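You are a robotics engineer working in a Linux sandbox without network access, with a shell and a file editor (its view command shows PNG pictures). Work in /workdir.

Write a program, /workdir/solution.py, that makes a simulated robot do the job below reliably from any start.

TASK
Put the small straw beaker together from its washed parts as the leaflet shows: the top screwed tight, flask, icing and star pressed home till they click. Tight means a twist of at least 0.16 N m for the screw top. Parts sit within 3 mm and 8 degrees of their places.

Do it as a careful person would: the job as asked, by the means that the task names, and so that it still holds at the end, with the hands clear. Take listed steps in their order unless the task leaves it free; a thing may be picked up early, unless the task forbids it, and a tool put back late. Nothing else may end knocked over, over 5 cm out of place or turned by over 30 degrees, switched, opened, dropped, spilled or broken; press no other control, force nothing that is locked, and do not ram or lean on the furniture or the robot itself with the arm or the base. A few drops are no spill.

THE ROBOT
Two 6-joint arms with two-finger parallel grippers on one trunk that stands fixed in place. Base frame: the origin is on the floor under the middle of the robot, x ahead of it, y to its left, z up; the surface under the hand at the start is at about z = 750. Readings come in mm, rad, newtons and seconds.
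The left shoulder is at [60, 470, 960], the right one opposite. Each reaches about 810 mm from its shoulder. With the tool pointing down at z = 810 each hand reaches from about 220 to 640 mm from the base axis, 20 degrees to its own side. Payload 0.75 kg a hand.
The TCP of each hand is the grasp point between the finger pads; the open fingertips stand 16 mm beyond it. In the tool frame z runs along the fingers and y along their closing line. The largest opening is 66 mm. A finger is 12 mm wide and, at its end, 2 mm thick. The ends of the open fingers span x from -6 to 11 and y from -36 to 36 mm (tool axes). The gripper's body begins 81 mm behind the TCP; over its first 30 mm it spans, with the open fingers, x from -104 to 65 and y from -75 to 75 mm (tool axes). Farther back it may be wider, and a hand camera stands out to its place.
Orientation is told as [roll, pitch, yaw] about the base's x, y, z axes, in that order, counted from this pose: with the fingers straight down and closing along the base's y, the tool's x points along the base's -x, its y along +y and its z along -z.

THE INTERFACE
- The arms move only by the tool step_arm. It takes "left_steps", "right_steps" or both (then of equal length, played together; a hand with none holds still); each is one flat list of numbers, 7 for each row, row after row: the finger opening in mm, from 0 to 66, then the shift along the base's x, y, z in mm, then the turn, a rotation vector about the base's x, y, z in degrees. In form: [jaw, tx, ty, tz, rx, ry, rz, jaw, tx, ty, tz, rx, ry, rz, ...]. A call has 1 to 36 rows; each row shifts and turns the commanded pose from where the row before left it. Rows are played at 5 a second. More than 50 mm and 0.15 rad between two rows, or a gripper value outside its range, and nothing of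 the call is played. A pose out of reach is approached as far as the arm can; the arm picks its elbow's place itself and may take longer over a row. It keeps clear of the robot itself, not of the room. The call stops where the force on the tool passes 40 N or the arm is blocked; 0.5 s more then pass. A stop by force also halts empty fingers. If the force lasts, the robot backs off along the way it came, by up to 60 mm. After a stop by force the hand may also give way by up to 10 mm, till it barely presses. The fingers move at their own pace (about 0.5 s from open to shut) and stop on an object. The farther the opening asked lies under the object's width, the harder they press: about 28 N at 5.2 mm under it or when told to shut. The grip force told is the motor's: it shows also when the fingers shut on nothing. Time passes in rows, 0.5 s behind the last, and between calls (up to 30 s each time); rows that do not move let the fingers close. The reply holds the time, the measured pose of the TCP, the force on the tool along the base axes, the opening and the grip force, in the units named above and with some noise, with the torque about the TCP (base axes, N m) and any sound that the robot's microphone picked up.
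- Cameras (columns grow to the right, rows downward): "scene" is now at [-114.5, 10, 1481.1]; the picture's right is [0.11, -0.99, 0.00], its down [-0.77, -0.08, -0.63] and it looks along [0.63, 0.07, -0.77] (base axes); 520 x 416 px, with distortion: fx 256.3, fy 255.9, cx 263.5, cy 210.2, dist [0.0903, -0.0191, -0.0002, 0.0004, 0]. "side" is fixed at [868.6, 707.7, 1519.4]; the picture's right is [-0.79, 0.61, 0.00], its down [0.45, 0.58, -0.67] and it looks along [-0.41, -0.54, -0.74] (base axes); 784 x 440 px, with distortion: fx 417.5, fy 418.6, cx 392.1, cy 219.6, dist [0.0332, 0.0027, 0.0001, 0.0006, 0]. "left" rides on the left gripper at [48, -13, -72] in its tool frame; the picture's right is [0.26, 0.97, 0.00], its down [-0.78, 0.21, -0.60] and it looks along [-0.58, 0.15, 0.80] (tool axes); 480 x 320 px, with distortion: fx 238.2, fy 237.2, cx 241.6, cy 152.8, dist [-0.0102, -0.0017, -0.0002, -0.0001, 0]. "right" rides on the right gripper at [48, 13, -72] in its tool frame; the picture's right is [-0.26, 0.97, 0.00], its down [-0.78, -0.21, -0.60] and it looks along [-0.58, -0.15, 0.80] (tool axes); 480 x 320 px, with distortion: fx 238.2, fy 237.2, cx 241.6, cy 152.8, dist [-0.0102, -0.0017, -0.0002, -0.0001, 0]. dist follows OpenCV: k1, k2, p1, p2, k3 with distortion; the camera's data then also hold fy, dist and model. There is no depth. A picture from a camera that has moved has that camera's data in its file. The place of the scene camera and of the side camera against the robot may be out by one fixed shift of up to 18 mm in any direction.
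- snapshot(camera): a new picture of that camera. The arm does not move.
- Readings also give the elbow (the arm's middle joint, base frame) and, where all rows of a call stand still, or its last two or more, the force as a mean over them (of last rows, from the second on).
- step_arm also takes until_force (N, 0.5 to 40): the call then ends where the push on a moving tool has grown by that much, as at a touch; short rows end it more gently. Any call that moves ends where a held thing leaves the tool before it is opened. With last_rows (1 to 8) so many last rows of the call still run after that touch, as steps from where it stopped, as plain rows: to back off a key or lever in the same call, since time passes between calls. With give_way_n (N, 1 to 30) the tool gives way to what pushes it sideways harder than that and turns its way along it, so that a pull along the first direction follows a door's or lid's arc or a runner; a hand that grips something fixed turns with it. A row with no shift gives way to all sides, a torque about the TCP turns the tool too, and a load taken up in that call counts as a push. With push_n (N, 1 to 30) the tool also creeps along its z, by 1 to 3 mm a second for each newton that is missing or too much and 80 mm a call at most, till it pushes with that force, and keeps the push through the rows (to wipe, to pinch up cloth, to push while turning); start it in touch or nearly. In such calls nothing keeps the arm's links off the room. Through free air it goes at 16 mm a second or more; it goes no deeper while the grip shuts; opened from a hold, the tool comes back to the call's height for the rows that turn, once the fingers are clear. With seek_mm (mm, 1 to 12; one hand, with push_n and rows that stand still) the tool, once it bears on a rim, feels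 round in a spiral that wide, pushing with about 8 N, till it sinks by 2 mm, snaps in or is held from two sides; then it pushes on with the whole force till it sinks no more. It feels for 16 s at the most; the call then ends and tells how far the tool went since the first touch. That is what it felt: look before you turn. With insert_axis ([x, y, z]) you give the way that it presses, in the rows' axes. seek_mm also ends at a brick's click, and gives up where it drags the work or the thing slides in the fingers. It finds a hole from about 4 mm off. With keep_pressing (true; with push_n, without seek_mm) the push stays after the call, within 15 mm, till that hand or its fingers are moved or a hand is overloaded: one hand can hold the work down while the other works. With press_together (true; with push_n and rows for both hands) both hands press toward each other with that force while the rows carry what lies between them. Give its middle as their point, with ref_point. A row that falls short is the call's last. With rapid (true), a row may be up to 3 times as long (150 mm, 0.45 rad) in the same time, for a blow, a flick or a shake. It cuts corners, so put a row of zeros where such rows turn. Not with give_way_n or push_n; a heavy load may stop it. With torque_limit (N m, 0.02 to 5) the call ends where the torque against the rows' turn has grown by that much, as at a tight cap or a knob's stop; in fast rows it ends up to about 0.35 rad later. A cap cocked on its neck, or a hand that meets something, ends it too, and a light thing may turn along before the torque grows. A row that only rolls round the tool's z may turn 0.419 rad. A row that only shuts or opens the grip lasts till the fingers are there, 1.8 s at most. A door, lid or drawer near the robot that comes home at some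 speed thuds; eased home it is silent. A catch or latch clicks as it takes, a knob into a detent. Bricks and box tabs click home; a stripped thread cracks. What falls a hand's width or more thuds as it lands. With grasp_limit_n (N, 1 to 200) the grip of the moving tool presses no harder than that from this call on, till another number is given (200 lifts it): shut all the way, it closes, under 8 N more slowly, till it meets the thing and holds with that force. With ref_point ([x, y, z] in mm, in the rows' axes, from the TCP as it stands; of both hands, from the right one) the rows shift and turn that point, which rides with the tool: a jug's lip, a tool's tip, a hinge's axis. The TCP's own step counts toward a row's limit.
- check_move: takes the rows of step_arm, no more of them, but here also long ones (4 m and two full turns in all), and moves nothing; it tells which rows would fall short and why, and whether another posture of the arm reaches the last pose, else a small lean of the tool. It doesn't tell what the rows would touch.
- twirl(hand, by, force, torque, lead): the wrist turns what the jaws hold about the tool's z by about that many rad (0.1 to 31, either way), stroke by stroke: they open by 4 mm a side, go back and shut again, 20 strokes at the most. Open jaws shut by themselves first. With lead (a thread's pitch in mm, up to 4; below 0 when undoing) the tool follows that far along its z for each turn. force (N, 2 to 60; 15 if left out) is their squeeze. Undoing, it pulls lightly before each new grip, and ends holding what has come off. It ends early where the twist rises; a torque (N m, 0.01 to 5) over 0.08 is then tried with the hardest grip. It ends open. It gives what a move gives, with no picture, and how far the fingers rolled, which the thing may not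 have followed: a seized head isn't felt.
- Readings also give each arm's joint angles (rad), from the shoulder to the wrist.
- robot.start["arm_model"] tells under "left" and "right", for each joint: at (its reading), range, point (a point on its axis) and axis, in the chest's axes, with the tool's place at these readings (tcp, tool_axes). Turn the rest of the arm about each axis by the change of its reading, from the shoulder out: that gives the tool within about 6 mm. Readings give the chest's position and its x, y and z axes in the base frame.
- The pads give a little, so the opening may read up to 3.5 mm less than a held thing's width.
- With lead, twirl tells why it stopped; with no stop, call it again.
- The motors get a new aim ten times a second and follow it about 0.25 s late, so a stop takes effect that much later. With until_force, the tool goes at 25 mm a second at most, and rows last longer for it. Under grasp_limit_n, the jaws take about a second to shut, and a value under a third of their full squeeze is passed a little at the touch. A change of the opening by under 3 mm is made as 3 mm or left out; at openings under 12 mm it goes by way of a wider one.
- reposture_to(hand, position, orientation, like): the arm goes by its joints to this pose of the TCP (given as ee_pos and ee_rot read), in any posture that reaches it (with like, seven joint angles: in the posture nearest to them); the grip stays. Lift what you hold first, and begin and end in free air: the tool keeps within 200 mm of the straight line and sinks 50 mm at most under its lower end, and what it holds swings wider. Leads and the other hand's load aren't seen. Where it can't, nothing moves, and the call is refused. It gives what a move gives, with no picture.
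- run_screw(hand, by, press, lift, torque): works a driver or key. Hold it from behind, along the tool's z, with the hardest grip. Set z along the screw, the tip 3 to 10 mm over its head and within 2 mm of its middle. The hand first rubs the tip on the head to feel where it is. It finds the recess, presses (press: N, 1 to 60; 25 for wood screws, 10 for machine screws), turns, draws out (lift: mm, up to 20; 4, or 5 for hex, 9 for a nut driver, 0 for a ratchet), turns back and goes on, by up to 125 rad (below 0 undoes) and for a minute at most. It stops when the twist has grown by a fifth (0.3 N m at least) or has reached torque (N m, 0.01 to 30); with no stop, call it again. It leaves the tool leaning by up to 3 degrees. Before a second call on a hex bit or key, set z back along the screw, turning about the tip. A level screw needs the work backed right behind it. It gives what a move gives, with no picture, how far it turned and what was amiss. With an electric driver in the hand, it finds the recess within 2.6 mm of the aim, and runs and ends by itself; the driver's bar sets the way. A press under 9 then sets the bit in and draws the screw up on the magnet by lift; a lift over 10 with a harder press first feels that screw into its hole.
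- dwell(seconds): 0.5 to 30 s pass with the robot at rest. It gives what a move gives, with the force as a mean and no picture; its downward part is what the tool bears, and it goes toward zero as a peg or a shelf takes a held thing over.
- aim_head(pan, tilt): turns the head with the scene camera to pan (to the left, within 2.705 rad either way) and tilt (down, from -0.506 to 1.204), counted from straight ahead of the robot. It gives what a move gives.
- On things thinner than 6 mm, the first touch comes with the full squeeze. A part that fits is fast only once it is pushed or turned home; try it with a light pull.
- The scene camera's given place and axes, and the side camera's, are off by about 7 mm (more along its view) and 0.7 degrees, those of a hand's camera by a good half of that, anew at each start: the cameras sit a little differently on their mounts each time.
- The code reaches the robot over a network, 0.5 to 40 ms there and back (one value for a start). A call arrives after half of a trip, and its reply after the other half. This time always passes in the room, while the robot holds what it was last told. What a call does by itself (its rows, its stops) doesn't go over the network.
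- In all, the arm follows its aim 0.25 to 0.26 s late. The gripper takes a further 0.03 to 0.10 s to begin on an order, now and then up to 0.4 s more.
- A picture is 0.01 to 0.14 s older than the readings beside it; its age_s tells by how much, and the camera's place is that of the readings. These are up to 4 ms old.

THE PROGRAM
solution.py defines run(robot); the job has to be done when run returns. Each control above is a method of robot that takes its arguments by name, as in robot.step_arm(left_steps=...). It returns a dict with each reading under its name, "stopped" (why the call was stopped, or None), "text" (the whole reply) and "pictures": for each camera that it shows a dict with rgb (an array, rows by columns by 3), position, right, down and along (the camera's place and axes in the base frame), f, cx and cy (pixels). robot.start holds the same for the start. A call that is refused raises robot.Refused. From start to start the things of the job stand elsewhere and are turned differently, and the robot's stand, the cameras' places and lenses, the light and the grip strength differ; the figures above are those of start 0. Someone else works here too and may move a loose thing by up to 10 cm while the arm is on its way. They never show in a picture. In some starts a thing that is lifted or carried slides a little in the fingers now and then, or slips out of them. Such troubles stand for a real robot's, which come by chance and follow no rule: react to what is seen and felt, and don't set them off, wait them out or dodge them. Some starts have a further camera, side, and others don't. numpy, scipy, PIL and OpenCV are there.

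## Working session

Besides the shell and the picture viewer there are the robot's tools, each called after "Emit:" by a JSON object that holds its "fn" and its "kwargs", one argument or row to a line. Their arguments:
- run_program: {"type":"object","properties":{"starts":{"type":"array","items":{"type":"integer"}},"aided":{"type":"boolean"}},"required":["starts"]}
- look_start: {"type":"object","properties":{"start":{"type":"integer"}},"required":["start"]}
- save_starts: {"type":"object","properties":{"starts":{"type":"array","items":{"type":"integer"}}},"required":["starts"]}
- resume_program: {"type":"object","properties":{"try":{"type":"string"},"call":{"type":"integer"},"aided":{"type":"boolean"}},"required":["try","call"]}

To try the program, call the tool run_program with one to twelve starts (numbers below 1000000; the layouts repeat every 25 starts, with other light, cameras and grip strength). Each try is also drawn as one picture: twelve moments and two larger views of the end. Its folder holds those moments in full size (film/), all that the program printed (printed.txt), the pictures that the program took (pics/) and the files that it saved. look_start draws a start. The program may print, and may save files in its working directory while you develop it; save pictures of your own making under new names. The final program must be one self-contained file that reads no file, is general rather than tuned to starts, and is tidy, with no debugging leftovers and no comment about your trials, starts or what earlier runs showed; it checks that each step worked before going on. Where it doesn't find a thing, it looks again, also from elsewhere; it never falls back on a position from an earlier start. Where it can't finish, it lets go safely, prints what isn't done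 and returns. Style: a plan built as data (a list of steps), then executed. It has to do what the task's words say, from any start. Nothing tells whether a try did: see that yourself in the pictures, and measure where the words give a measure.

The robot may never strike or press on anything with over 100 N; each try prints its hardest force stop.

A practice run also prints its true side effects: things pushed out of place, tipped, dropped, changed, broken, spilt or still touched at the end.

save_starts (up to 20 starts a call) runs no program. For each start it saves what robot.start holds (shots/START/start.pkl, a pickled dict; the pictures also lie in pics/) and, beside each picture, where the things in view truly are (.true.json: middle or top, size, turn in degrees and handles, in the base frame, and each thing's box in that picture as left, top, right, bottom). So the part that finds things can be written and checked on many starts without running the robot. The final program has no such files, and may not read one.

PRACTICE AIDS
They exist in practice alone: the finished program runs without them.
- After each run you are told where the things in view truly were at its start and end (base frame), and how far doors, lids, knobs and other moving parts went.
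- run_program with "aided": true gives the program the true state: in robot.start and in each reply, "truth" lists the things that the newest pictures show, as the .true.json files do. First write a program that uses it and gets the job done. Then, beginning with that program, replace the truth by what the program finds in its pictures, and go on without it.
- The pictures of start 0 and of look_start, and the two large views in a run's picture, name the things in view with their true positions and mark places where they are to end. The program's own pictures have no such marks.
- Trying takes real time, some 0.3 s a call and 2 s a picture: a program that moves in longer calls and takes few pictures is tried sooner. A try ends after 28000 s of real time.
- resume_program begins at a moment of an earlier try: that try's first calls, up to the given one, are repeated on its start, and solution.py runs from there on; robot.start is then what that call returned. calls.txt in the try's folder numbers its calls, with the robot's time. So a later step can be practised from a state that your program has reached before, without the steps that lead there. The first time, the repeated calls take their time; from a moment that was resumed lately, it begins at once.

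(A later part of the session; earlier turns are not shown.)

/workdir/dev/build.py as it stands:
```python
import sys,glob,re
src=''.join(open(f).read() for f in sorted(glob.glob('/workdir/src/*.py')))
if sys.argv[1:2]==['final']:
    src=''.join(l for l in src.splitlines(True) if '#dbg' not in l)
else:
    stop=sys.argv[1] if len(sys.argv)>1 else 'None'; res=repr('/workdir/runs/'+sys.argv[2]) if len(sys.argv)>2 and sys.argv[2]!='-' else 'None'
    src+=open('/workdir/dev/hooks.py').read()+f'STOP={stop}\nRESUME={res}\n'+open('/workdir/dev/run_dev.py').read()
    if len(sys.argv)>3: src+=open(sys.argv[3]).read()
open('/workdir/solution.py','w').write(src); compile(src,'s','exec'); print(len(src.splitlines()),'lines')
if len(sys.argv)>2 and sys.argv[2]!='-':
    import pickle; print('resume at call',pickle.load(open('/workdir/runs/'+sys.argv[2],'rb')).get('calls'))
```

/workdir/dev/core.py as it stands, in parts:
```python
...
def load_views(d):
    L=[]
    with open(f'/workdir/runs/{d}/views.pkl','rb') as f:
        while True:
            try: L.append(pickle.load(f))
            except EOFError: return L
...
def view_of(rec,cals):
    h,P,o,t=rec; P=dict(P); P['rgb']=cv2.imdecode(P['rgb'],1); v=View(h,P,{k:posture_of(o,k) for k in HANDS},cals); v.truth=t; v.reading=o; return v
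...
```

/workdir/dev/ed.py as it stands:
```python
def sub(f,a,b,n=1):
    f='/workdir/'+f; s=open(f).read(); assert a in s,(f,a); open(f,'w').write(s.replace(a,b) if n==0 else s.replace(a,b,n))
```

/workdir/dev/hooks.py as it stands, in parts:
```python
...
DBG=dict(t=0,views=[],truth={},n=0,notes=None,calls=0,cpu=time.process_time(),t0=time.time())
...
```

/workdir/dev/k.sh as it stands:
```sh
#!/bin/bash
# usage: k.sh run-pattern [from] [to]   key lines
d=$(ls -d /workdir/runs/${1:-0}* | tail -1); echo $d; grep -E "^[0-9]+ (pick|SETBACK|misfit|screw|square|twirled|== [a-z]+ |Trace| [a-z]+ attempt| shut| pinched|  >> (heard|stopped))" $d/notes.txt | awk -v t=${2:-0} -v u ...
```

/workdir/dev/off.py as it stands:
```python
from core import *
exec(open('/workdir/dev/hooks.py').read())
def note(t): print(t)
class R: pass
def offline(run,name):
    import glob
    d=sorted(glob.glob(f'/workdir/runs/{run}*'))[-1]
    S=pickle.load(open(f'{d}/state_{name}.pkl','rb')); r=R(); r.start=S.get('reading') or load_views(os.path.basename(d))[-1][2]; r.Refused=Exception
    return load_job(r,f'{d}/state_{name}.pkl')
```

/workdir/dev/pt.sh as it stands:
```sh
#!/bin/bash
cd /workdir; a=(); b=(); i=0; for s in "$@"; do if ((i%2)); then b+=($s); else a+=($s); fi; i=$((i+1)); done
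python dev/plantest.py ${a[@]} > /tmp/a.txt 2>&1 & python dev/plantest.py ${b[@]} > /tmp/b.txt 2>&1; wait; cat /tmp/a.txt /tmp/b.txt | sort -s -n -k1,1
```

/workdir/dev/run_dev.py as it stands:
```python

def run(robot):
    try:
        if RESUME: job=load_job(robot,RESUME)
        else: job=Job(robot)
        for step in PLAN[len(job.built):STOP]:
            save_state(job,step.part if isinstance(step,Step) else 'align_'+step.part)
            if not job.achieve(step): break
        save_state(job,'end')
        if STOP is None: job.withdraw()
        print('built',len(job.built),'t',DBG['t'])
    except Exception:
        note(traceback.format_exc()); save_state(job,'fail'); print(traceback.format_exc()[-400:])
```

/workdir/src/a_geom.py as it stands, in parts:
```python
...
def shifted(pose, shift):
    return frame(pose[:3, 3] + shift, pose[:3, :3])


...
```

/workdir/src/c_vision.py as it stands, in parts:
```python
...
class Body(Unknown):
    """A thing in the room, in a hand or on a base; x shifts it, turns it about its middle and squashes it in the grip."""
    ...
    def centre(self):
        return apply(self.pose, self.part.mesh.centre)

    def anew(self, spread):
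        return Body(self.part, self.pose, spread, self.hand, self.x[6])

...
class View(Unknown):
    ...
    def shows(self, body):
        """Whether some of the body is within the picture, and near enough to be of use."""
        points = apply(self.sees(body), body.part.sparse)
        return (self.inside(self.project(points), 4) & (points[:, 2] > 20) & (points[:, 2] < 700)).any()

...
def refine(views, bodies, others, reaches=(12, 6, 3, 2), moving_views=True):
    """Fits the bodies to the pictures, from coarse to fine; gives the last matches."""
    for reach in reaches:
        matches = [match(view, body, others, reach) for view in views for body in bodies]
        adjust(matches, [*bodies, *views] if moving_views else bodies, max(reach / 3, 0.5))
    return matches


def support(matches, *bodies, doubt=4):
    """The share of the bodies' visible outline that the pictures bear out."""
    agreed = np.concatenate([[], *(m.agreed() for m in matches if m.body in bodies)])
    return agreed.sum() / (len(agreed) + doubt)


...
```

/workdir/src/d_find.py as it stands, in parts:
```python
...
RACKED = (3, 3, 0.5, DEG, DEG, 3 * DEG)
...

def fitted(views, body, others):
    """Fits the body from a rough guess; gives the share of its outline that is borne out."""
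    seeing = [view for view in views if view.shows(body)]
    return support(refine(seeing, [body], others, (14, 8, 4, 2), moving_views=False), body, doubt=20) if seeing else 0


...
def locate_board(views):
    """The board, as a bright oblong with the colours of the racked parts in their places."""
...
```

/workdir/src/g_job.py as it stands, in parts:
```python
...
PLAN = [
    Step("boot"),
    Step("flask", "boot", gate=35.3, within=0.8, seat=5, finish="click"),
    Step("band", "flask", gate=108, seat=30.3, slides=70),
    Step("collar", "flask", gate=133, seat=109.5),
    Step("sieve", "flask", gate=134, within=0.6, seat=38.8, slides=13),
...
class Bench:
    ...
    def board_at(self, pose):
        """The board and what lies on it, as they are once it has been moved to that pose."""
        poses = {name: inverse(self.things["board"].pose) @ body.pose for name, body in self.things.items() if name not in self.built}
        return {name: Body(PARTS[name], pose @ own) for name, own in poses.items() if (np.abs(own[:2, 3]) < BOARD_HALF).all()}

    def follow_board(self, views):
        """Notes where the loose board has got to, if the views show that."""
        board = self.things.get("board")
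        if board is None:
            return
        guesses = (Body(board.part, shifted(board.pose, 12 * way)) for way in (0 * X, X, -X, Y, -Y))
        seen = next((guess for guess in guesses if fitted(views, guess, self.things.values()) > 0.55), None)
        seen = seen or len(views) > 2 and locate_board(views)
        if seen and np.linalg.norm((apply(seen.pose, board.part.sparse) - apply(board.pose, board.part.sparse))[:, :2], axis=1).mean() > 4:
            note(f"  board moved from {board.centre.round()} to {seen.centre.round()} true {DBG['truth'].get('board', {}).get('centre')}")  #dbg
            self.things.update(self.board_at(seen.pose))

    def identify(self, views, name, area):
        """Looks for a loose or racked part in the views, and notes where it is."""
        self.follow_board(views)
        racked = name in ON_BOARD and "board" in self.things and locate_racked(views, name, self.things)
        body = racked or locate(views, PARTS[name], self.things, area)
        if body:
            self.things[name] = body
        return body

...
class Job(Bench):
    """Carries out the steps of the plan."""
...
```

```bash
cd /workdir/dev; cat > t6.py <<'E'
from off import *
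import core,time
for run in ('106','107','108','148'):
    V=load_views('042_start'+run)
    for step in PLAN[1:11]:
        job=offline('042_start'+run,step.part); t0=job.rig.reading['t']; cals={a.hand:a.calibration for a in job.arms}
        rec=next(r for r in V if r[2]['t']>t0+1); v=view_of(rec,cals); DBG['truth']=rec[3]
        b=job.things['board']
        if not v.shows(b): continue
        g=Body(b.part,b.pose,RACKED); s0=support(refine([v],[g],job.things.values(),(5,3,2),False),g,doubt=20); out=f"{run} {step.part:6} same {s0:.2f} {g.x[:2].round(1)}"
        for way in (0*X,X,-X,Y,-Y):
            g=Body(b.part,shifted(b.pose,12*way)); s=fitted([v],g,job.things.values()); out+=f" | {s:.2f} {(g.centre-b.centre)[:2].round()}"
        print(out)
E
python t6.py
```

```text
106 flask  same 0.74 [-2.  -2.3] | 0.73 [-3. -1.] | 0.56 [10. -1.] | 0.73 [-3. -1.] | 0.74 [-3. -1.] | 0.65 [-6. -6.]
106 collar same 0.78 [-0.6  0.4] | 0.78 [-1. -2.] | 0.79 [-1. -2.] | 0.78 [-1. -2.] | 0.69 [-1.  3.] | 0.82 [-1. -4.]
106 seal   same 0.54 [ 0.9 -0.8] | 0.49 [7. 0.] | 0.56 [ 6. -1.] | 0.49 [6. 0.] | 0.39 [2. 5.] | 0.54 [ 4. -3.]
106 top    same 0.24 [ 0.7 -0.7] | 0.57 [  0. -17.] | 0.57 [  2. -17.] | 0.57 [ -0. -16.] | 0.57 [  0. -16.] | 0.57 [  1. -17.]
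106 straw  same 0.39 [ 1.5 -1.4] | 0.64 [  2. -12.] | 0.63 [  2. -12.] | 0.44 [-10. -11.] | 0.36 [ 1. 15.] | 0.64 [  2. -12.]
106 loop   same 0.64 [ 2.3 -0.9] | 0.77 [  3. -13.] | 0.79 [  2. -13.] | 0.06 [-17.  -6.] | 0.54 [ 2. 13.] | 0.79 [  2. -13.]
106 star   same 0.45 [ 1.2 -1.1] | 0.48 [ 3. -7.] | 0.58 [  4. -11.] | 0.35 [-13. -10.] | 0.39 [ 2. 10.] | 0.60 [  3. -12.]
107 flask  same 0.75 [-3.8 -1. ] | 0.75 [-4. -0.] | 0.75 [-4. -0.] | 0.75 [-4. -0.] | 0.75 [-4. -0.] | 0.75 [-4. -0.]
107 collar same 0.55 [-1.3  0.1] | 0.53 [-1.  0.] | 0.07 [11.  4.] | 0.00 [-12.   0.] | 0.52 [-0. 12.] | 0.55 [ -3. -12.]
107 seal   same 0.64 [-1.2  0.9] | 0.59 [0. 1.] | 0.54 [6. 0.] | 0.62 [-1.  1.] | 0.35 [2. 4.] | 0.32 [-3. -2.]
107 top    same 0.69 [-2.8 -2.5] | 0.69 [-3. -2.] | 0.69 [-3. -2.] | 0.69 [-3. -2.] | 0.69 [-3. -2.] | 0.67 [-1. -3.]
107 straw  same 0.67 [-1.4 -1.3] | 0.66 [-1. -3.] | 0.65 [-1. -3.] | 0.69 [-1. -2.] | 0.67 [-1. -2.] | 0.67 [-1. -3.]
107 loop   same 0.87 [-2.3 -3. ] | 0.87 [-2. -3.] | 0.18 [14. -4.] | 0.23 [-7. -2.] | 0.86 [-2. -3.] | 0.88 [-2. -3.]
107 icing  same 0.75 [ 0.3 -3.1] | 0.74 [-0. -3.] | 0.70 [ 5. -4.] | 0.74 [-0. -3.] | 0.74 [-0. -3.] | 0.74 [-0. -3.]
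107 star   same 0.43 [0.4 1. ] | 0.86 [-0. -4.] | 0.48 [ 6. -4.] | 0.44 [-15.  -2.] | 0.43 [ 2. 13.] | 0.86 [-0. -4.]
108 band   same 0.67 [-3.1 -1.8] | 0.61 [-3. -3.] | 0.51 [-1. -3.] | 0.62 [-3. -3.] | 0.63 [-3. -3.] | 0.62 [-3. -3.]
108 collar same 0.84 [-1.9  0.5] | 0.83 [-2.  0.] | 0.68 [0. 1.] | 0.83 [-2.  0.] | 0.82 [-2.  1.] | 0.82 [-2.  0.]
108 seal   same 0.72 [-0.7 -0. ] | 0.71 [-1. -0.] | 0.38 [11. -0.] | 0.46 [-13.  -0.] | 0.47 [-0.  9.] | 0.40 [-0. -9.]
108 straw  same 0.70 [-1.7  0.4] | 0.68 [-1. -0.] | 0.68 [-1. -0.] | 0.70 [-1. -0.] | 0.71 [-1. -0.] | 0.69 [-1. -0.]
108 loop   same 0.86 [-2.9  0. ] | 0.82 [-2.  0.] | 0.15 [18.  0.] | 0.82 [-2.  0.] | 0.82 [-2.  0.] | 0.82 [-2. -0.]
108 star   same 0.57 [0.3 0.1] | 0.71 [-2. -0.] | 0.11 [10. -0.] | 0.21 [-12.  -0.] | 0.70 [-2. 12.] | 0.68 [ -2. -11.]
148 flask  same 0.00 [0. 0.] | 0.00 [0. 0.] | 0.00 [12.  0.] | 0.00 [-12.   0.] | 0.00 [ 0. 12.] | 0.00 [  0. -12.]
148 collar same 0.64 [0.3 1.1] | 0.63 [0. 1.] | 0.61 [13. -0.] | 0.64 [-0.  1.] | 0.63 [0. 1.] | 0.10 [  4. -12.]
148 seal   same 0.58 [1.  0.4] | 0.60 [7. 1.] | 0.61 [7. 1.] | 0.62 [7. 1.] | 0.38 [3. 6.] | 0.31 [  2. -10.]
148 top    same 0.00 [0. 0.] | 0.00 [0. 0.] | 0.00 [12.  0.] | 0.00 [-12.   0.] | 0.00 [ 0. 12.] | 0.00 [  0. -12.]
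148 straw  same 0.62 [0.1 0.4] | 0.61 [-1.  2.] | 0.62 [-1.  2.] | 0.61 [-1.  2.] | 0.60 [-1.  2.] | 0.61 [-1.  2.]
148 loop   same 0.86 [-2.6  1.2] | 0.86 [-2.  1.] | 0.20 [16. -2.] | 0.86 [-2.  1.] | 0.86 [-2.  1.] | 0.86 [-2.  1.]
148 star   same 0.31 [0.2 0.8] | 0.28 [1. 3.] | 0.33 [16.  2.] | 0.22 [-13.   5.] | 0.29 [-0.  6.] | 0.20 [ 5. -3.]
```

```bash
cd /workdir/dev; cat > e1.py <<'E'
from ed import sub
s=open('/workdir/src/g_job.py').read()
a=s.index('        board = self.things.get("board")\n        if board is None:'); b=s.index('    def identify(')
s=s[:a]+'''        board, others = self.things.get("board"), self.things.values()
        still = fitted(views, board.anew(RACKED), others, (5, 3, 2)) if board else 1
        if still > 0.7:
            return
        guesses = [Body(board.part, shifted(board.pose, 12 * way)) for way in (0 * X, X, -X, Y, -Y)]
        guesses += filter(None, [len(views) > 2 and still < 0.3 and locate_board(views)])
        merits = [fitted(views, guess, others) - min(np.linalg.norm(guess.centre - board.centre) / 200, 0.1) for guess in guesses]
        if max(merits) > max(still + 0.06, 0.5):
            self.things.update(self.board_at(guesses[np.argmax(merits)].pose))
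            note(f"  board moved from {board.centre.round()} to {self.things['board'].centre.round()} true {DBG['truth'].get('board', {}).get('centre')}")  #dbg

'''+s[b:]
open('/workdir/src/g_job.py','w').write(s)
sub('src/d_find.py','def fitted(views, body, others):','def fitted(views, body, others, reaches=(14, 8, 4, 2)):')
sub('src/d_find.py','others, (14, 8, 4, 2), moving_views=False)','others, reaches, moving_views=False)')
E
python e1.py; cat > t6.py <<'E'
from off import *
import core,time
core.note=print; core.DBG=DBG
for run in ('106','107','108','148'):
    V=load_views('042_start'+run)
    for step in PLAN[1:11]:
        job=offline('042_start'+run,step.part); t0=job.rig.reading['t']; cals={a.hand:a.calibration for a in job.arms}
        rec=next(r for r in V if r[2]['t']>t0+1); v=view_of(rec,cals); DBG['truth']=rec[3]
        t=time.time(); job.follow_board([v]); print(run,step.part,round(time.time()-t,1),end='; ')
job=offline('042_start107','boot'); cals={a.hand:a.calibration for a in job.arms}; V=[view_of(r,cals) for r in load_views('042_start107')[2:14]]
job.things.update(job.board_at(shifted(job.things['board'].pose,[50,60,0]))); t=time.time(); job.follow_board(V); print(time.time()-t,job.things['seal'].centre)
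E
python t6.py; cat plantest.py
```

```text
106 flask 0.1; 106 band 0.0; 106 collar 0.1; 106 sieve 0.0; 106 seal 0.4; 106 top 0.4;   board moved from [ 564. -137.  791.] to [ 567. -150.  791.] true [553.0, -151.0, 791.0]
106 straw 0.3;   board moved from [ 564. -137.  791.] to [ 567. -150.  791.] true [553.0, -151.0, 791.0]
106 loop 0.4; 106 icing 0.0;   board moved from [ 564. -137.  791.] to [ 568. -149.  791.] true [553.0, -151.0, 791.0]
106 star 0.3; 107 flask 0.0; 107 band 0.0; 107 collar 0.2; 107 sieve 0.0; 107 seal 0.5; 107 top 0.3; 107 straw 0.3; 107 loop 0.1; 107 icing 0.0;   board moved from [ 510. -111.  790.] to [ 510. -115.  791.] true [507.0, -113.0, 791.0]
107 star 0.4; 108 flask 0.0; 108 band 0.4; 108 collar 0.1; 108 sieve 0.0; 108 seal 0.1; 108 top 0.0; 108 straw 0.0; 108 loop 0.1; 108 icing 0.0;   board moved from [506. -36. 790.] to [504. -36. 790.] true [502.0, -33.0, 791.0]
108 star 0.3; 148 flask 0.1; 148 band 0.0; 148 collar 0.3; 148 sieve 0.0; 148 seal 0.4; 148 top 0.2; 148 straw 0.3; 148 loop 0.1; 148 icing 0.0; 148 star 0.3; from truth import *
import sys,time,core
class Fake:
    Refused=RuntimeError
    def __init__(s,n): s.start=pickle.load(open(f'/workdir/shots/{n}/start.pkl','rb'))
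def nothing(*a): pass
core.log_view=core.calibrate_mount=core.note=nothing
for n in (map(int,sys.argv[1:]) if sys.argv[1:] else range(25)):
    job=Job(Fake(n)); D=start_truth(n); job.things={k:Body(PARTS[k],home_of(k,t)) for k,t in D.items()}; out=[]; t0=time.time()
    for st in PLAN:
        place=job.places(st)[0][0][1]
        if st.onto is None and job.threaded(st): out.append('boot stays'); place=job.things['boot'].pose
        else:
          try:
            for k in range(4):
                m=job.choose_move(st); G=[*m.part.grips,*m.part.shifting]
                out.append(f"{m.part.name[:3]}:{m.arm.hand[0]}{m.cost:.0f}/{m.hold.lean}"+(f"g{G.index(m.hold.grip)}" if m.hold.grip is not G[0] else '')+('>>' if m.stopovers else ''))
                place=m.place; job.things[m.part.name]=Body(m.part,place)
                if not m.stopovers: break
          except Setback as e: out.append(st.part+':NONE')
        job.things[st.part]=Body(PARTS[st.part],frame(place[:3,3]-st.slides*Z,place[:3,:3])); job.built[st.part]=job.built.get(st.onto,0)+st.seat
        if PARTS[st.part].crown and not best_grasp(job.arms,job.things[st.part],[PARTS[st.part].crown],job.clouds(st.part)): out.append('NOCROWN')
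    print(n,job.things['boot'].pose[:2,3].round(),*out,f'{time.time()-t0:.0f}s',flush=True)Traceback (most recent call last):
  File "/workdir/dev/t6.py", line 11, in <module>
    job.things.update(job.board_at(shifted(job.things['board'].pose,[50,60,0]))); t=time.time(); job.follow_board(V); print(time.time()-t,job.things['seal'].centre)
                                           ~~~~~~~~~~^^^^^^^^^
KeyError: 'board'
```

```bash
cd /workdir/dev; cat > t6.py <<'E'
from off import *
import core,time
core.note=print; core.DBG=DBG
job=offline('042_start107','surveyed'); cals={a.hand:a.calibration for a in job.arms}; V=[view_of(r,cals) for r in load_views('042_start107')[2:14]]
job.things.update(job.board_at(shifted(job.things['board'].pose,[50,60,0]))); t=time.time(); job.follow_board(V); print(time.time()-t,job.things['seal'].centre)
E
python t6.py | tail -3; cat > e1.py <<'E'
from ed import sub
sub('dev/plantest.py','for st in PLAN:','for st in PLAN[:11]:')
sub('dev/plantest.py','''core.note=nothing
''','''core.note=nothing; core.dbg_yaw=lambda s:0
def drawn(self,step,stopovers):
    if self.board_drawn: return False
    out.append('BOARD'); self.board_drawn=True; self.things.update(self.board_at(shifted(self.things['board'].pose,-30*X))); return True
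Job.draw_board_aside=drawn
''')
E
python e1.py; cd ..; time dev/pt.sh $(seq 0 24)
```

```text
    board [ 510.14 -110.47  790.76] 0.78
  board moved from [560. -51. 790.] to [ 510. -110.  791.] true [507.0, -111.0, 791.0]
6.418058156967163 [479.57 -12.04 773.82]
Still running in the background as job /tmp/bash_jobs.1000/448f2a8ce0a8 (pid 9563).
```

```bash
cat /tmp/bash_jobs.1000/448f2a8ce0a8/stdout | tail -26
```

```text
6.418058156967163 [479.57 -12.04 773.82]
0 [300.  40.] boo:l3/0 fla:l3/50 ban:l1/10 col:r1/10 sie:l1/10 sea:r2/30 top:l2/20 str:r1/20 loo:r1/10 ici:l2/0 sta:r5/50g2 29s
1 [300.  -0.] boo:l1/0 fla:l14/100g1 ban:l1/0 col:r1/10 sie:l1/10 sea:l3/30 top:l1/0 str:r1/20 loo:r1/20 ici:l2/0 sta:l6/-50g2 38s
2 [300.  -0.] boo:l1/0 fla:l6/120g2>> fla:l3/50 ban:l1/0 col:r2/20 sie:l1/10 sea:l3/30 top:l1/10 str:r1/20 loo:r1/10 ici:l2/0 sta:l9/120g1>> sta:l5/50g2 134s
3 [300.  40.] boo:l4/0 fla:l4/-50 ban:l1/0 col:r17/80g4>> col:r5/20g1 sie:l1/10 sea:r2/30 top:l2/20 str:r1/20 loo:r1/10 ici:l2/0 sta:r7/70g1 71s
4 [300.  30.] boo:l4/0 fla:l3/50 ban:l1/0 col:r2/20 sie:l1/10 sea:r2/30 top:l1/10 str:r1/20 loo:r1/10 ici:l2/0 sta:l9/-90 31s
5 [300.   0.] boo:l1/0 fla:l3/-30 ban:l1/0 col:r1/10 sie:l1/10 sea:r2/30 top:l1/10 str:r1/20 loo:r1/10 ici:l2/0 sta:r11/-65g25>> sta:r5/50g2 49s
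6 [300.   0.] boo:l1/0 fla:l3/-30 ban:l1/10 col:r1/0 sie:l1/20 sea:r2/30 top:l1/10 str:r1/20 loo:r1/10 ici:l2/0 sta:r23/-50g22>> sta:r5/50g2 47s
7 [300.   0.] boo:l1/10 fla:l7/80 ban:l1/0 col:r1/10 sie:l1/10 sea:r2/30 top:l1/10 str:r1/20 loo:r1/10 ici:l2/0 sta:r8/-100g29>> sta:r5/50g2 52s
8 [300. -70.] boo:l9/10 fla:l3/50 ban:l1/10 col:r1/0 sie:l1/20 sea:l2/30 top:l1/20 str:r1/20 loo:r1/10 ici:l8/-10 sta:l12/-110g1 30s
9 [300. -10.] boo:l1/0 fla:r4/-60 ban:l1/0 col:r1/0 sie:l1/10 sea:r2/30 top:l1/10 str:r1/20 loo:r1/0 ici:l3/0 sta:r10/100 37s
10 [300.  10.] boo:l1/0 fla:r6/-120g2>> fla:r3/-30 ban:l1/0 col:r7/40g1 sie:l1/20 sea:r2/30 top:l1/0 str:r1/20 loo:r1/10 ici:l2/0 sta:r8/80 110s
11 [300.  80.] boo:l9/0 fla:l8/90 ban:l1/0 col:l1/10 sie:l1/20 sea:r2/30 top:l1/0 str:r1/30 loo:r3/30 ici:l2/0 sta:r9/50g2 26s
12 [300. -50.] boo:l5/0 fla:l5/60 ban:l1/10 col:r1/0 sie:l1/20 sea:r2/30 top:l1/20 str:r1/10 loo:r1/0 ici:l4/10 sta:r9/-100 32s
13 [300. -60.] boo:l6/10 fla:l5/110>> fla:l3/50 ban:l1/10 col:l2/10 sie:l1/20 sea:r2/30 top:l1/10 str:r1/10 loo:r1/0 ici:l6/10 sta:r10/120g29>> sta:r5/50g2 108s
14 [300.  40.] boo:l3/0 fla:l3/-30 ban:l1/0 col:r1/10 sie:l1/10 sea:r2/30 top:l1/0 str:r1/20 loo:r1/10 ici:l2/0 sta:r7/-80 29s
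15 [300.  10.] boo:l1/0 fla:l3/-30 ban:l1/0 col:r1/10 sie:l1/10 sea:r2/30 top:l1/0 str:r1/20 loo:r1/10 ici:l2/0 sta:l10/-110g18>> sta:l5/50g2 56s
16 [300. -60.] boo:l7/20 fla:l13/80g1 ban:l1/10 col:r1/10 sie:l1/20 sea:r2/30 top:l1/10 str:r1/10 loo:r1/0 ici:l5/10 sta:r6/60g2 29s
17 [300.  10.] boo:l9/10 fla:l4/60 ban:l1/0 col:r1/10 sie:l1/10 sea:r2/30 top:l1/20 str:r1/20 loo:r1/10 ici:l3/0 sta:r11/-120g4>> sta:r5/50g2 48s
18 [300.   0.] boo:l1/10 fla:l4/-40 ban:l1/10 col:r6/-50g2>> col:r1/0 sie:l1/10 sea:r2/30 top:l1/0 str:r1/20 loo:r1/10 ici:l4/10 sta:r8/-80g1 76s
19 [300.   0.] boo:l1/0 fla:l4/-40 ban:l1/0 col:r1/0 sie:l1/10 sea:r2/30 top:l2/20 str:r1/20 loo:r1/10 ici:l2/0 sta:r10/-90 34s
20 [300. -20.] boo:l1/10 fla:l3/50 ban:l1/0 col:r3/40 sie:l1/20 sea:l2/30 top:l1/10 str:r1/20 loo:r1/10 ici:l3/0 sta:l7/-70g1 32s
21 [300. -50.] boo:l5/0 fla:l6/-60 ban:l1/10 col:l1/10 sie:l1/20 sea:r2/30 top:l1/10 str:r1/20 loo:r1/10 ici:l4/10 sta:r6/50g2 31s
22 [300. -60.] boo:l8/10 fla:l3/-30 ban:l1/10 col:r1/10 sie:l1/20 sea:r2/30 top:l1/10 str:r1/10 loo:r1/0 ici:l5/10 sta:r6/60g2 29s
23 [300.   0.] boo:l1/0 fla:l6/80 ban:l1/0 col:l2/20 sie:l1/10 sea:r2/30 top:l1/10 str:r1/20 loo:r1/10 ici:l3/0 sta:r17/-45g36>> sta:r6/60g1 49s
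24 [300.  40.] boo:l4/0 fla:l5/70 ban:l1/0 col:l1/10 sie:l1/10 sea:l3/30 top:l1/0 str:r1/20 loo:r1/10 ici:l2/0 sta:r9/-80g19>> sta:r5/50g2 56s
```

```bash
cd /workdir; cat > dev/x_yaw.py <<'E'

DBG['yaws']=[{'loop':12},{'star':-10},{'loop':-9,'star':9}][int.from_bytes(os.urandom(2),'big')%3]
E
python dev/build.py None - dev/x_yaw.py; python - <<'E'
import subprocess
print(subprocess.run("python -m pyflakes /workdir/solution.py | head",shell=True,capture_output=True,text=True).stdout)
E
```

```text
2412 lines
```

Emit:
{"fn": "run_program", "kwargs": {
  "starts": [206,209,210,211],
  "aided": true
}}

```text
start 206: the program ran to its end; ended at 1314 s after 1080 calls; force stops 0; side effects: none; picture: runs/046_start206/film.png
truly, at the start (base frame, mm): striped boot middle [339.0, 48.0, 767.0], turned -44.0 degrees; grip band middle [530.0, 342.0, 766.0], turned 63.0 degrees; handle collar middle [433.0, -223.0, 782.0], turned -92.0 degrees; fruit sieve middle [682.0, 515.0, 801.0], turned 5.0 degrees; seal ring middle [510.0, -45.0, 774.0], turned -90.0 degrees; straw middle [595.0, -235.0, 828.0], turned -90.0 degrees; carrying loop middle [510.0, -139.0, 774.0], turned -90.0 degrees; small flask middle [554.0, 69.0, 776.0], turned 163.0 degrees; screw top middle [459.0, 239.0, 770.0], turned -102.0 degrees; icing dome middle [438.0, 446.0, 759.0], turned -104.0 degrees; small star cap middle [686.0, -168.0, 757.0], turned 22.0 degrees; drying board middle [550.0, -140.0, 791.0], turned -90.0 degrees
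truly, at the end (base frame, mm): striped boot middle [286.0, -5.0, 767.0], turned -41.0 degrees; grip band middle [285.0, -4.0, 801.0], turned 11.0 degrees; handle collar middle [286.0, -4.0, 837.0], turned 174.0 degrees; fruit sieve middle [286.0, -5.0, 845.0], turned -61.0 degrees; seal ring middle [286.0, -4.0, 894.0], turned -34.0 degrees; straw middle [285.0, -5.0, 876.0], turned -53.0 degrees; carrying loop middle [263.0, -1.0, 903.0], turned 172.0 degrees; small flask middle [286.0, -5.0, 822.0], turned 56.0 degrees; screw top middle [286.0, -5.0, 893.0], turned -123.0 degrees; icing dome middle [286.0, -5.0, 915.0], turned 148.0 degrees; small star cap middle [286.0, -5.0, 953.0], turned 174.0 degrees
seal: the fingers missed
built 11 t 1314.4

start 209: the program ran to its end; ended at 1899 s after 1307 calls; force stops 0; side effects: none; picture: runs/046_start209/film.png
truly, at the start (base frame, mm): striped boot middle [538.0, 272.0, 767.0], turned -27.0 degrees; grip band middle [375.0, 195.0, 766.0], turned 146.0 degrees; handle collar middle [426.0, -120.0, 782.0], turned 103.0 degrees; fruit sieve middle [406.0, 327.0, 801.0], turned -154.0 degrees; seal ring middle [520.0, -99.0, 774.0], turned -82.0 degrees; straw middle [631.0, -276.0, 828.0], turned -82.0 degrees; carrying loop middle [533.0, -193.0, 774.0], turned -82.0 degrees; small flask middle [412.0, 59.0, 776.0], turned -92.0 degrees; screw top middle [490.0, 580.0, 770.0], turned 0.0 degrees; icing dome middle [572.0, 502.0, 759.0], turned -126.0 degrees; small star cap middle [584.0, -317.0, 765.0], turned 84.0 degrees; drying board middle [573.0, -188.0, 791.0], turned -82.0 degrees; leaflet middle [759.0, 231.0, 883.0], turned -97.0 degrees
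truly, at the end (base frame, mm): striped boot middle [285.0, -31.0, 767.0], turned -54.0 degrees; grip band middle [285.0, -32.0, 801.0], turned 172.0 degrees; handle collar middle [286.0, -31.0, 837.0], turned -30.0 degrees; fruit sieve middle [286.0, -31.0, 845.0], turned 159.0 degrees; seal ring middle [286.0, -30.0, 894.0], turned -114.0 degrees; straw middle [285.0, -31.0, 875.0], turned -38.0 degrees; carrying loop middle [304.0, -45.0, 903.0], turned -35.0 degrees; small flask middle [285.0, -31.0, 822.0], turned -75.0 degrees; screw top middle [285.0, -31.0, 893.0], turned -134.0 degrees; icing dome middle [285.0, -31.0, 915.0], turned -123.0 degrees; small star cap middle [285.0, -31.0, 953.0], turned -28.0 degrees
sieve: the beaker has been moved
star: the star is not seen on the beaker
star: the star is nowhere to be seen
star: the star is nowhere to be seen
star: the star is nowhere to be seen
star: the star is nowhere to be seen
star: the star is nowhere to be seen
star: the star is nowhere to be seen
built 10 t 1898.8

start 210: the program ran to its end; ended at 878 s after 514 calls; force stops 0; side effects: none; picture: runs/046_start210/film.png
truly, at the start (base frame, mm): striped boot middle [438.0, 216.0, 767.0], turned 163.0 degrees; grip band middle [387.0, 412.0, 766.0], turned 65.0 degrees; handle collar middle [690.0, -218.0, 782.0], turned 113.0 degrees; fruit sieve middle [562.0, 151.0, 801.0], turned -145.0 degrees; seal ring middle [510.0, -95.0, 774.0], turned -90.0 degrees; straw middle [595.0, -285.0, 828.0], turned -90.0 degrees; carrying loop middle [510.0, -189.0, 774.0], turned -90.0 degrees; small flask middle [540.0, 18.0, 776.0], turned 15.0 degrees; screw top middle [337.0, 119.0, 770.0], turned -162.0 degrees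; icing dome middle [569.0, 407.0, 759.0], turned -169.0 degrees; small star cap middle [370.0, -76.0, 757.0], turned 97.0 degrees; drying board middle [550.0, -190.0, 791.0], turned -90.0 degrees
truly, at the end (base frame, mm): striped boot middle [301.0, 6.0, 767.0], turned 134.0 degrees; grip band middle [301.0, 7.0, 801.0], turned 92.0 degrees; handle collar middle [336.0, -299.0, 765.0], turned 11.0 degrees; fruit sieve middle [562.0, 151.0, 801.0], turned -145.0 degrees; seal ring middle [510.0, -95.0, 774.0], turned -90.0 degrees; straw middle [595.0, -285.0, 828.0], turned -90.0 degrees; carrying loop middle [510.0, -189.0, 774.0], turned -90.0 degrees; small flask middle [301.0, 6.0, 822.0], turned -51.0 degrees; screw top middle [337.0, 119.0, 770.0], turned -162.0 degrees; icing dome middle [569.0, 407.0, 759.0], turned -169.0 degrees; small star cap middle [370.0, -76.0, 757.0], turned 97.0 degrees
band: the left arm was stopped: stopped in row 4 (left hand): the held thing left the tool; the commanded pose is now the measured one
collar: the collar is not found where it was seen
collar: the collar is not found where it was seen
collar: the collar is not found where it was seen
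collar: the collar is not found where it was seen
collar: the collar is not found where it was seen
collar: the collar is not found where it was seen
collar: the collar is not found where it was seen
built 3 t 878.1

start 211: the program ran to its end; ended at 1127 s after 916 calls; force stops 0; side effects: none; picture: runs/046_start211/film.png
truly, at the start (base frame, mm): striped boot middle [430.0, 114.0, 767.0], turned 22.0 degrees; grip band middle [283.0, 301.0, 766.0], turned -19.0 degrees; handle collar middle [336.0, -18.0, 782.0], turned 36.0 degrees; fruit sieve middle [693.0, 484.0, 801.0], turned -149.0 degrees; seal ring middle [441.0, -13.0, 774.0], turned -104.0 degrees; straw middle [478.0, -217.0, 828.0], turned -104.0 degrees; carrying loop middle [419.0, -104.0, 774.0], turned -104.0 degrees; small flask middle [592.0, 257.0, 776.0], turned 24.0 degrees; screw top middle [527.0, 442.0, 770.0], turned -139.0 degrees; icing dome middle [397.0, 327.0, 759.0], turned -132.0 degrees; small star cap middle [701.0, -221.0, 757.0], turned -30.0 degrees; drying board middle [457.0, -114.0, 791.0], turned -104.0 degrees
truly, at the end (base frame, mm): striped boot middle [301.0, 77.0, 767.0], turned -2.0 degrees; grip band middle [301.0, 78.0, 801.0], turned -38.0 degrees; handle collar middle [301.0, 78.0, 837.0], turned -18.0 degrees; fruit sieve middle [301.0, 78.0, 845.0], turned 116.0 degrees; seal ring middle [301.0, 78.0, 894.0], turned -118.0 degrees; straw middle [301.0, 77.0, 875.0], turned -101.0 degrees; carrying loop middle [280.0, 85.0, 903.0], turned 161.0 degrees; small flask middle [301.0, 77.0, 822.0], turned 54.0 degrees; screw top middle [301.0, 77.0, 892.0], turned 114.0 degrees; icing dome middle [301.0, 77.0, 914.0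], turned 170.0 degrees; small star cap middle [301.0, 77.0, 953.0], turned 164.0 degrees
collar: the collar is out of line
built 11 t 1127.2
```

```bash
cd /workdir; for r in 206 209 210 211; do dev/k.sh 046_start$r | cut -c1-1500; done
```

```text
/workdir/runs/046_start206

0 == boot call 0 real 3
40 == surveyed call 26 real 107 | 40 pick boot left cost 0.9 lean 0 open 32 | shut 7.0 | misfit boot [-0.6 0. 0.4 0. ] support 0.79
110 == flask call 70 real 168 | 110 pick flask left cost 4.3 lean -60 open 66.0 | shut 50.7 | flask attempt 0: 26.6 of 30.3 left; [ 0.6 -0.9 0. ] | hop attempt 0: 4.4 | >> heard: snap | misfit flask [6.1 1.2 2.1 0. ] support 0.50 | misfit flask [0.7 0.8 0.4 0. ] closer look 0.78 0.89
192 == band call 144 real 262 | 192 pick band left cost 0.8 lean 10 open 27 | shut 2.9 | band attempt 0: 1.0 of 7.7 left; [ 0.2 -0.2 0. ] | misfit band [2.4 0.5 0.3 0. ] support 0.78 | misfit band [-1. 0.6 0.1 0. ] closer look 0.79 0.65
273 == collar call 215 real 365 | 273 pick collar right cost 1.2 lean 0 open 66.0 | shut 54.7 | collar attempt 0: 19.5 of 23.5 left; [ 0.1 -0.4 0. ] | hop attempt 0: 0.6 | misfit collar [-0.8 1.1 0.9 0. ] support 0.85
330 == sieve call 269 real 437 | 330 pick sieve left cost 1.1 lean 20 open 65 | shut 40.1 | sieve attempt 0: 77.9 of 82.2 left; [-0. -0.6 0. ] | hop attempt 0: 0.0 | misfit sieve [-0.8 0.3 0. 0. ] support 0.84
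419 == seal call 354 real 537 | 419 pick seal right cost 2.2 lean 30 open 17.5 | pinch attempt 3.4 3.4 out -1.5 w 8.0 | pinch attempt 2.6 2.5 out 0.1 w 7.8 | pinch attempt 2.2 2.3 out 0.1 w 7.8 | pinch attempt 2.2 2.1 out -1.1 w 7.8
508 SETBACK seal: the fingers missed | 515 pick seal right cost 2.8 lean 30 open 27.5 | pinch attempt 0.0 -0.1 out 0.8 w 5.9 | pinched 1.7 | seal attempt 0: -0.2 of 1.2 left; [-0. -0.5 0. ] | misfit seal [-0.4 1.3 0.9 0. ] support 0.90
588 == top call 557 real 711 | 588 pick top left cost 1.1 lean 10 open 66.0 | shut 54.0 | top attempt 0: 13.1 of 17.2 left; [0.3 0.4 0. ] | hop attempt 0: 1.0 | misfit top [6. 1.5 0.4 0. ] support 0.93 | 660 screw left holder cost 5.7 z [-0.22 0.92 -0.33] open 60 | shut 50.5 | twirled None | twirled None | >> stopped: the twist at the wrist rose to the torque asked for | twirled the twist at the wrist rose to the torque asked for | misfit top [-0.3 0.7 0.7 0. ] support 0.81
838 == straw call 684 real 1689 | 838 pick straw right cost 1.0 lean 20 open 31 | shut 5.9 | straw attempt 0: 101.8 of 106.5 left; [-0.1 0.5 0. ] | hop attempt 0: 1.3 | misfit straw [0.2 2.7 1. 0. ] support 0.87 | misfit straw [-2.3 1.8 0.4 0. ] closer look 0.88 0.80
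936 == loop call 778 real 1824 | 936 pick loop right cost 1.2 lean 10 open 54 | shut 29.4 | loop attempt 0: 7.2 of 11.6 left; [-0.7 1.2 0. ] | hop attempt 0: 0.0 | misfit loop [0.4 0.8 0.4 0.2] support 0.94
996 == icing call 835 real 1907 | 996 pick icing left cost 2.9 lean 0 open 66.0 | shut 50.0 | icing attempt 0: 21.3 of 25.0 left; [-0.6 -0.5 0. ] | hop attempt 0: 2.6 | >> heard: snap | misfit icing [0.1 0.9 0.4 0. ] support 0.90
1074 == star call 904 real 2048 | 1074 pick board right cost 1.3 lean 30 way [-1. 0. 0.] | shut 48.3 | 1118 pick star right cost 15.1 direct False lean 130 open 66.0 | shut 57.8 | 1175 pick star right cost 7.5 lean 70 open 64 | shut 38.6 | star attempt 0: 15.9 of 20.0 left; [1. 0.1 0. ] | hop attempt 0: 0.9 | >> heard: snap | misfit star [-2.6 1.2 0.4 2.7] support 0.79 | misfit line loop [-12.1] collar -5.5/174.0 loop 164.4/165.0 star 176.6/174.0 | 1254 pick swing loop left cost 1.6 lean -10 spin 15 at 2.1 48 | shut 27.9 | misfit line loop [-3.7] collar -5.5/174.0 loop 172.6/172.0 star 176.3/174.0 | misfit line collar [ 2.4 -2.1] collar -5.5/174.0 loop 172.1/172.0 star 176.6/174.0
1305 == end call 1078 real 2349
/workdir/runs/046_start209

0 == boot call 0 real 1
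39 == surveyed call 26 real 105 | 39 pick boot left cost 1.4 lean 0 open 32 | shut 6.6 | misfit boot [0.2 0. 0.5 0. ] support 0.73
107 == flask call 64 real 166 | 107 pick flask right cost 4.4 lean -60 open 66.0 | shut 50.0 | flask attempt 0: 26.8 of 30.3 left; [-0.4 0.8 0. ] | hop attempt 0: 0.0 | >> heard: snap | misfit flask [1.4 0.1 0.2 0. ] support 0.58
176 == band call 129 real 259 | 176 pick band left cost 0.8 lean 0 open 27 | shut 2.6 | band attempt 0: 6.2 of 7.7 left; [-0.2 1.7 0. ] | band attempt 1: 3.4 of 7.7 left; [ 0.7 -0. 0. ] | misfit band [2.7 0.2 2.2 0. ] support 0.54 | misfit band [-0.5 0.4 0.7 0. ] closer look 0.87 0.79
283 == collar call 227 real 400 | 283 pick collar right cost 1.3 lean 10 open 66.0 | shut 54.5 | collar attempt 0: 20.2 of 23.5 left; [-0. 0.2 0. ] | hop attempt 0: 2.0 | misfit collar [0.4 0.7 0.8 0. ] support 0.86
347 == sieve call 287 real 483 | 347 pick sieve left cost 0.8 lean 10 open 65 | shut 39.4 | sieve attempt 0: 78.8 of 82.2 left; [0.3 0.5 0. ] | hop attempt 0: 53.4 | hop attempt 1: 52.2 | hop attempt 2: 51.8 | hop attempt 3: 0.0 | misfit sieve [-2.5 2.2 0.9 0. ] support 0.15 | misfit sieve [3.3 2.6 2.2 0. ] closer look 0.24 0.17
495 SETBACK sieve: the beaker has been moved | misfit sieve [-0.4 1. 0.8 0. ] closer look 0.60 0.90
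520 == seal call 447 real 838 | 520 pick seal right cost 2.1 lean 30 open 17.5 | pinch attempt 1.0 1.1 out 0.4 w 6.8 | pinched 1.8 | seal attempt 0: -1.1 of 1.4 left; [ 0.6 -0.2 0. ] | misfit seal [-0.6 1. 0.2 0. ] support 0.85
589 == top call 510 real 916 | 589 pick top left cost 1.1 lean 10 open 66.0 | shut 53.6 | top attempt 0: 12.3 of 17.2 left; [-0.5 -0. 0. ] | hop attempt 0: 0.0 | misfit top [4.5 2. 0.8 0. ] support 0.89 | 657 screw right holder cost 6.1 z [-0.34 -0.87 -0.35] open 66.0 | shut 50.0 | twirled None | twirled None | >> stopped: the twist at the wrist rose to the torque asked for | twirled the twist at the wrist rose to the torque asked for | misfit top [0.2 2.6 2.1 0. ] support 0.53 | misfit top [-1. 0.4 0.3 0. ] closer look 0.43 0.54
821 == straw call 631 real 1748 | 821 pick straw right cost 0.9 lean 20 open 31 | shut 5.8 | straw attempt 0: 102.5 of 106.5 left; [ 0.1 -0.9 0. ] | hop attempt 0: 1.0 | misfit straw [-0.1 2.2 0.5 0. ] support 0.88
916 == loop call 733 real 1905 | 916 pick loop right cost 1.2 lean 0 open 54 | shut 29.4 | loop attempt 0: 6.9 of 11.6 left; [ 0.5 -0.1 0. ] | hop attempt 0: 0.0 | misfit loop [0.2 0.9 0.5 0.6] support 0.91
977 == icing call 789 real 2000 | 977 pick icing left cost 3.2 lean 0 open 66.0 | shut 50.4 | icing attempt 0: 21.2 of 25.0 left; [0.2 0.1 0. ] | hop attempt 0: 2.0 | >> heard: snap | misfit icing [-0.4 0.1 0.4 0. ] support 0.91
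1058 == star call 861 real 2145 | 1058 pick star right cost 10.5 direct False lean 105 open 54 | shut 30.6 | 1133 pick star left cost 6.6 lean -70 open 64 | shut 38.4 | star attempt 0: 16.6 of 20.0 left; [-0.4 -0. 0. ] | hop attempt 0: 1.2 | >> heard: snap | misfit star [2.1 2.2 2. 1.3] support 0.50 | misfit star [16.2 5.9 1.1 4.1] closer look 0.15 0.82
1218 SETBACK star: the star is not seen on the beaker | misfit star [13.2 6.4 1.6 1.5] closer look 0.20 0.89
1337 SETBACK star: the star is nowhere to be seen | misfit star [13.2 6.4 1.9 1.7] closer look 0.18 0.88
1442 SETBACK star: the star is nowhere to be seen | misfit star [13.2 6.6 1.3 1.1] closer look 0.15 0.86
1551 SETBACK star: the star is nowhere to be seen | misfit star [-0.6 2.4 2.6 2.1] closer look 0.28 0.87
1668 SETBACK star: the star is nowhere to be seen | misfit star [14.7 6.5 1.5 1.4] closer look 0.18 0.87
1776 SETBACK star: the star is nowhere to be seen | misfit star [-0.4 1.9 3.7 1.2] closer look 0.25 0.82
1886 SETBACK star: the star is nowhere to be seen
1886 == end call 1305 real 3053
/workdir/runs/046_start210

0 == boot call 0 real 2
41 == surveyed call 26 real 101 | 41 pick boot left cost 1.2 lean 0 open 32 | shut 6.4 | misfit boot [1.5 0. 0.6 0. ] support 0.86
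107 == flask call 62 real 164 | 107 pick flask right cost 5.9 direct False lean 120 open 66.0 | shut 50.6 | 178 pick flask right cost 2.8 lean -30 open 66.0 | 199 pick flask right cost 2.8 lean -30 open 66.0 | shut 50.0 | flask attempt 0: 26.8 of 30.3 left; [0.8 0.7 0. ] | hop attempt 0: 4.9 | >> heard: snap | misfit flask [1.5 0.9 0.3 0. ] support 0.73
275 == band call 175 real 438 | 275 pick band left cost 0.8 lean 0 open 27 | shut 2.6 | >> the held thing left the tool
295 SETBACK band: the left arm was stopped: the held thing left the tool | 309 pick band left cost 0.8 lean 0 open 27 | shut 2.2 | band attempt 0: 3.7 of 7.7 left; [0.1 0.3 0. ] | misfit band [3.3 0.9 1.3 0. ] support 0.81 | misfit band [0.4 0.9 0.3 0. ] closer look 0.92 0.82
391 == collar call 274 real 569 | 391 pick collar right cost 9.0 direct False lean -50 open 32.4 | shut 8.8 | 466 pick collar right cost 1.3 lean 10 open 66.0 | 471 pick collar right cost 5.7 lean 30 open 66.0 | 486 pick collar right cost 5.7 lean 30 open 66.0 | 500 pick collar right cost 5.7 lean 30 open 66.0
515 SETBACK collar: the collar is not found where it was seen | 518 pick collar right cost 5.7 lean 30 open 66.0 | 531 pick collar right cost 5.7 lean 30 open 66.0 | 546 pick collar right cost 5.7 lean 30 open 66.0 | 560 pick collar right cost 5.7 lean 30 open 66.0
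575 SETBACK collar: the collar is not found where it was seen | 577 pick collar right cost 5.7 lean 30 open 66.0 | 591 pick collar right cost 5.7 lean 30 open 66.0 | 605 pick collar right cost 5.7 lean 30 open 66.0 | 620 pick collar right cost 5.7 lean 30 open 66.0
635 SETBACK collar: the collar is not found where it was seen | 638 pick collar right cost 5.7 lean 30 open 66.0 | 651 pick collar right cost 5.7 lean 30 open 66.0 | 666 pick collar right cost 5.7 lean 30 open 66.0 | 681 pick collar right cost 5.7 lean 30 open 66.0
695 SETBACK collar: the collar is not found where it was seen | 698 pick collar right cost 5.7 lean 30 open 66.0 | 711 pick collar right cost 5.7 lean 30 open 66.0 | 726 pick collar right cost 5.7 lean 30 open 66.0 | 741 pick collar right cost 5.7 lean 30 open 66.0
755 SETBACK collar: the collar is not found where it was seen | 758 pick collar right cost 5.7 lean 30 open 66.0 | 771 pick collar right cost 5.7 lean 30 open 66.0 | 786 pick collar right cost 5.7 lean 30 open 66.0 | 800 pick collar right cost 5.7 lean 30 open 66.0
815 SETBACK collar: the collar is not found where it was seen | 817 pick collar right cost 5.7 lean 30 open 66.0 | 831 pick collar right cost 5.7 lean 30 open 66.0 | 845 pick collar right cost 5.7 lean 30 open 66.0 | 860 pick collar right cost 5.7 lean 30 open 66.0
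874 SETBACK collar: the collar is not found where it was seen
874 == end call 512 real 1056
/workdir/runs/046_start211

0 == boot call 0 real 1
40 == surveyed call 26 real 100 | 40 pick boot left cost 9.0 lean 0 open 32 | shut 6.2 | misfit boot [-0.1 0. 0.5 0. ] support 0.87
113 == flask call 72 real 169 | 113 pick flask left cost 6.7 lean 80 open 66.0 | shut 49.9 | flask attempt 0: 26.7 of 30.3 left; [-1.1 0.7 0. ] | hop attempt 0: 4.4 | >> heard: snap | misfit flask [1.4 2.5 0.6 0. ] support 0.58
180 == band call 136 real 249 | 180 pick band left cost 0.8 lean 0 open 27 | shut 2.0 | band attempt 0: 3.9 of 7.7 left; [ 0.2 -0.3 0. ] | misfit band [1.5 1.3 1. 0. ] support 0.70
245 == collar call 191 real 337 | 245 pick collar left cost 1.4 lean 10 open 66.0 | shut 54.6 | collar attempt 0: 19.5 of 23.5 left; [ 0.4 -0.9 0. ] | hop attempt 0: 0.8 | misfit collar [0.9 0.9 0.2 0. ] support 0.87
300 == sieve call 244 real 404 | 300 pick sieve left cost 1.1 lean 20 open 65 | shut 40.2 | sieve attempt 0: 78.1 of 82.2 left; [-0.6 -0.3 0. ] | hop attempt 0: 0.0 | misfit sieve [-0.6 0.6 0.5 0. ] support 0.82
375 == seal call 318 real 495 | 375 pick seal right cost 2.0 lean 30 open 17.5 | pinch attempt 0.0 -0.5 out 0.1 w 7.0 | pinched 2.0 | seal attempt 0: 0.7 of 1.1 left; [-0.3 -0.5 0. ] | misfit seal [0. 0.3 0.3 0. ] support 0.81
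463 == top call 409 real 601 | 463 pick top left cost 1.0 lean 0 open 66.0 | shut 53.8 | top attempt 0: 13.4 of 17.2 left; [ 0.1 -0.2 0. ] | hop attempt 0: 1.6 | misfit top [6.3 1. 1. 0. ] support 0.84 | 525 screw left holder cost 6.1 z [-0.21 0.92 -0.34] open 66.0 | shut 49.9 | twirled None | twirled None | >> stopped: the twist at the wrist rose to the torque asked for | twirled the twist at the wrist rose to the torque asked for | misfit top [1.1 0.7 0.4 0. ] support 0.66
656 == straw call 525 real 1191 | 656 pick straw right cost 1.4 lean 30 open 31 | shut 5.5 | straw attempt 0: 102.4 of 106.5 left; [-0.1 0.1 0. ] | hop attempt 0: 1.8 | misfit straw [-0.2 0.6 0.3 0. ] support 0.86
746 == loop call 613 real 1337 | 746 pick loop right cost 3.1 lean 40 open 54 | shut 29.2 | loop attempt 0: 7.5 of 11.6 left; [-0.1 -0.3 0. ] | hop attempt 0: 0.0 | misfit loop [0.4 0.7 0.1 2.2] support 0.91
811 == icing call 672 real 1442 | 811 pick icing left cost 2.5 lean 0 open 66.0 | shut 50.7 | icing attempt 0: 21.4 of 25.0 left; [ 0.2 -0.4 0. ] | hop attempt 0: 2.5 | >> heard: snap | misfit icing [0.2 0.9 0.4 0. ] support 0.94
888 == star call 742 real 1600 | 888 pick star right cost 8.6 lean 50 open 64 | shut 38.2 | star attempt 0: 16.4 of 20.0 left; [ 0.1 -0.1 0. ] | hop attempt 0: 1.1 | >> heard: snap | misfit star [-1.2 0.7 0.3 0.5] support 0.76 | misfit line loop [13.1] collar -0.4/0.0 loop 175.6/176.0 star 162.5/165.0 | 980 pick swing loop left cost 1.6 lean 10 spin 180 at 2.1 48 | shut 29.2 | misfit line loop [-0.3] collar -0.8/-1.0 loop 161.5/161.0 star 161.8/164.0 | misfit line collar [18.2 17. ] collar -0.8/-1.0 loop 161.0/161.0 star 162.2/164.0 | 1026 pick swing collar left cost 1.6 lean -20 spin 0 at -29 61.6 | shut 7.4 | misfit line collar [5.8 4.5] collar -13.6/-14.0 loop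 160.6/161.0 star 161.9/164.0
1062 SETBACK collar: the collar is out of line | misfit line collar [5.8 4.5] collar -13.5/-14.0 loop 160.6/161.0 star 162.0/164.0 | 1074 pick swing collar left cost 1.5 lean -30 spin 180 at -29 -61.6 | shut 7.4 | misfit line collar [ 1.4 -0.4] collar 162.0/-18.0 loop 160.6/161.0 star 162.4/164.0
1118 == end call 914 real 1975
```

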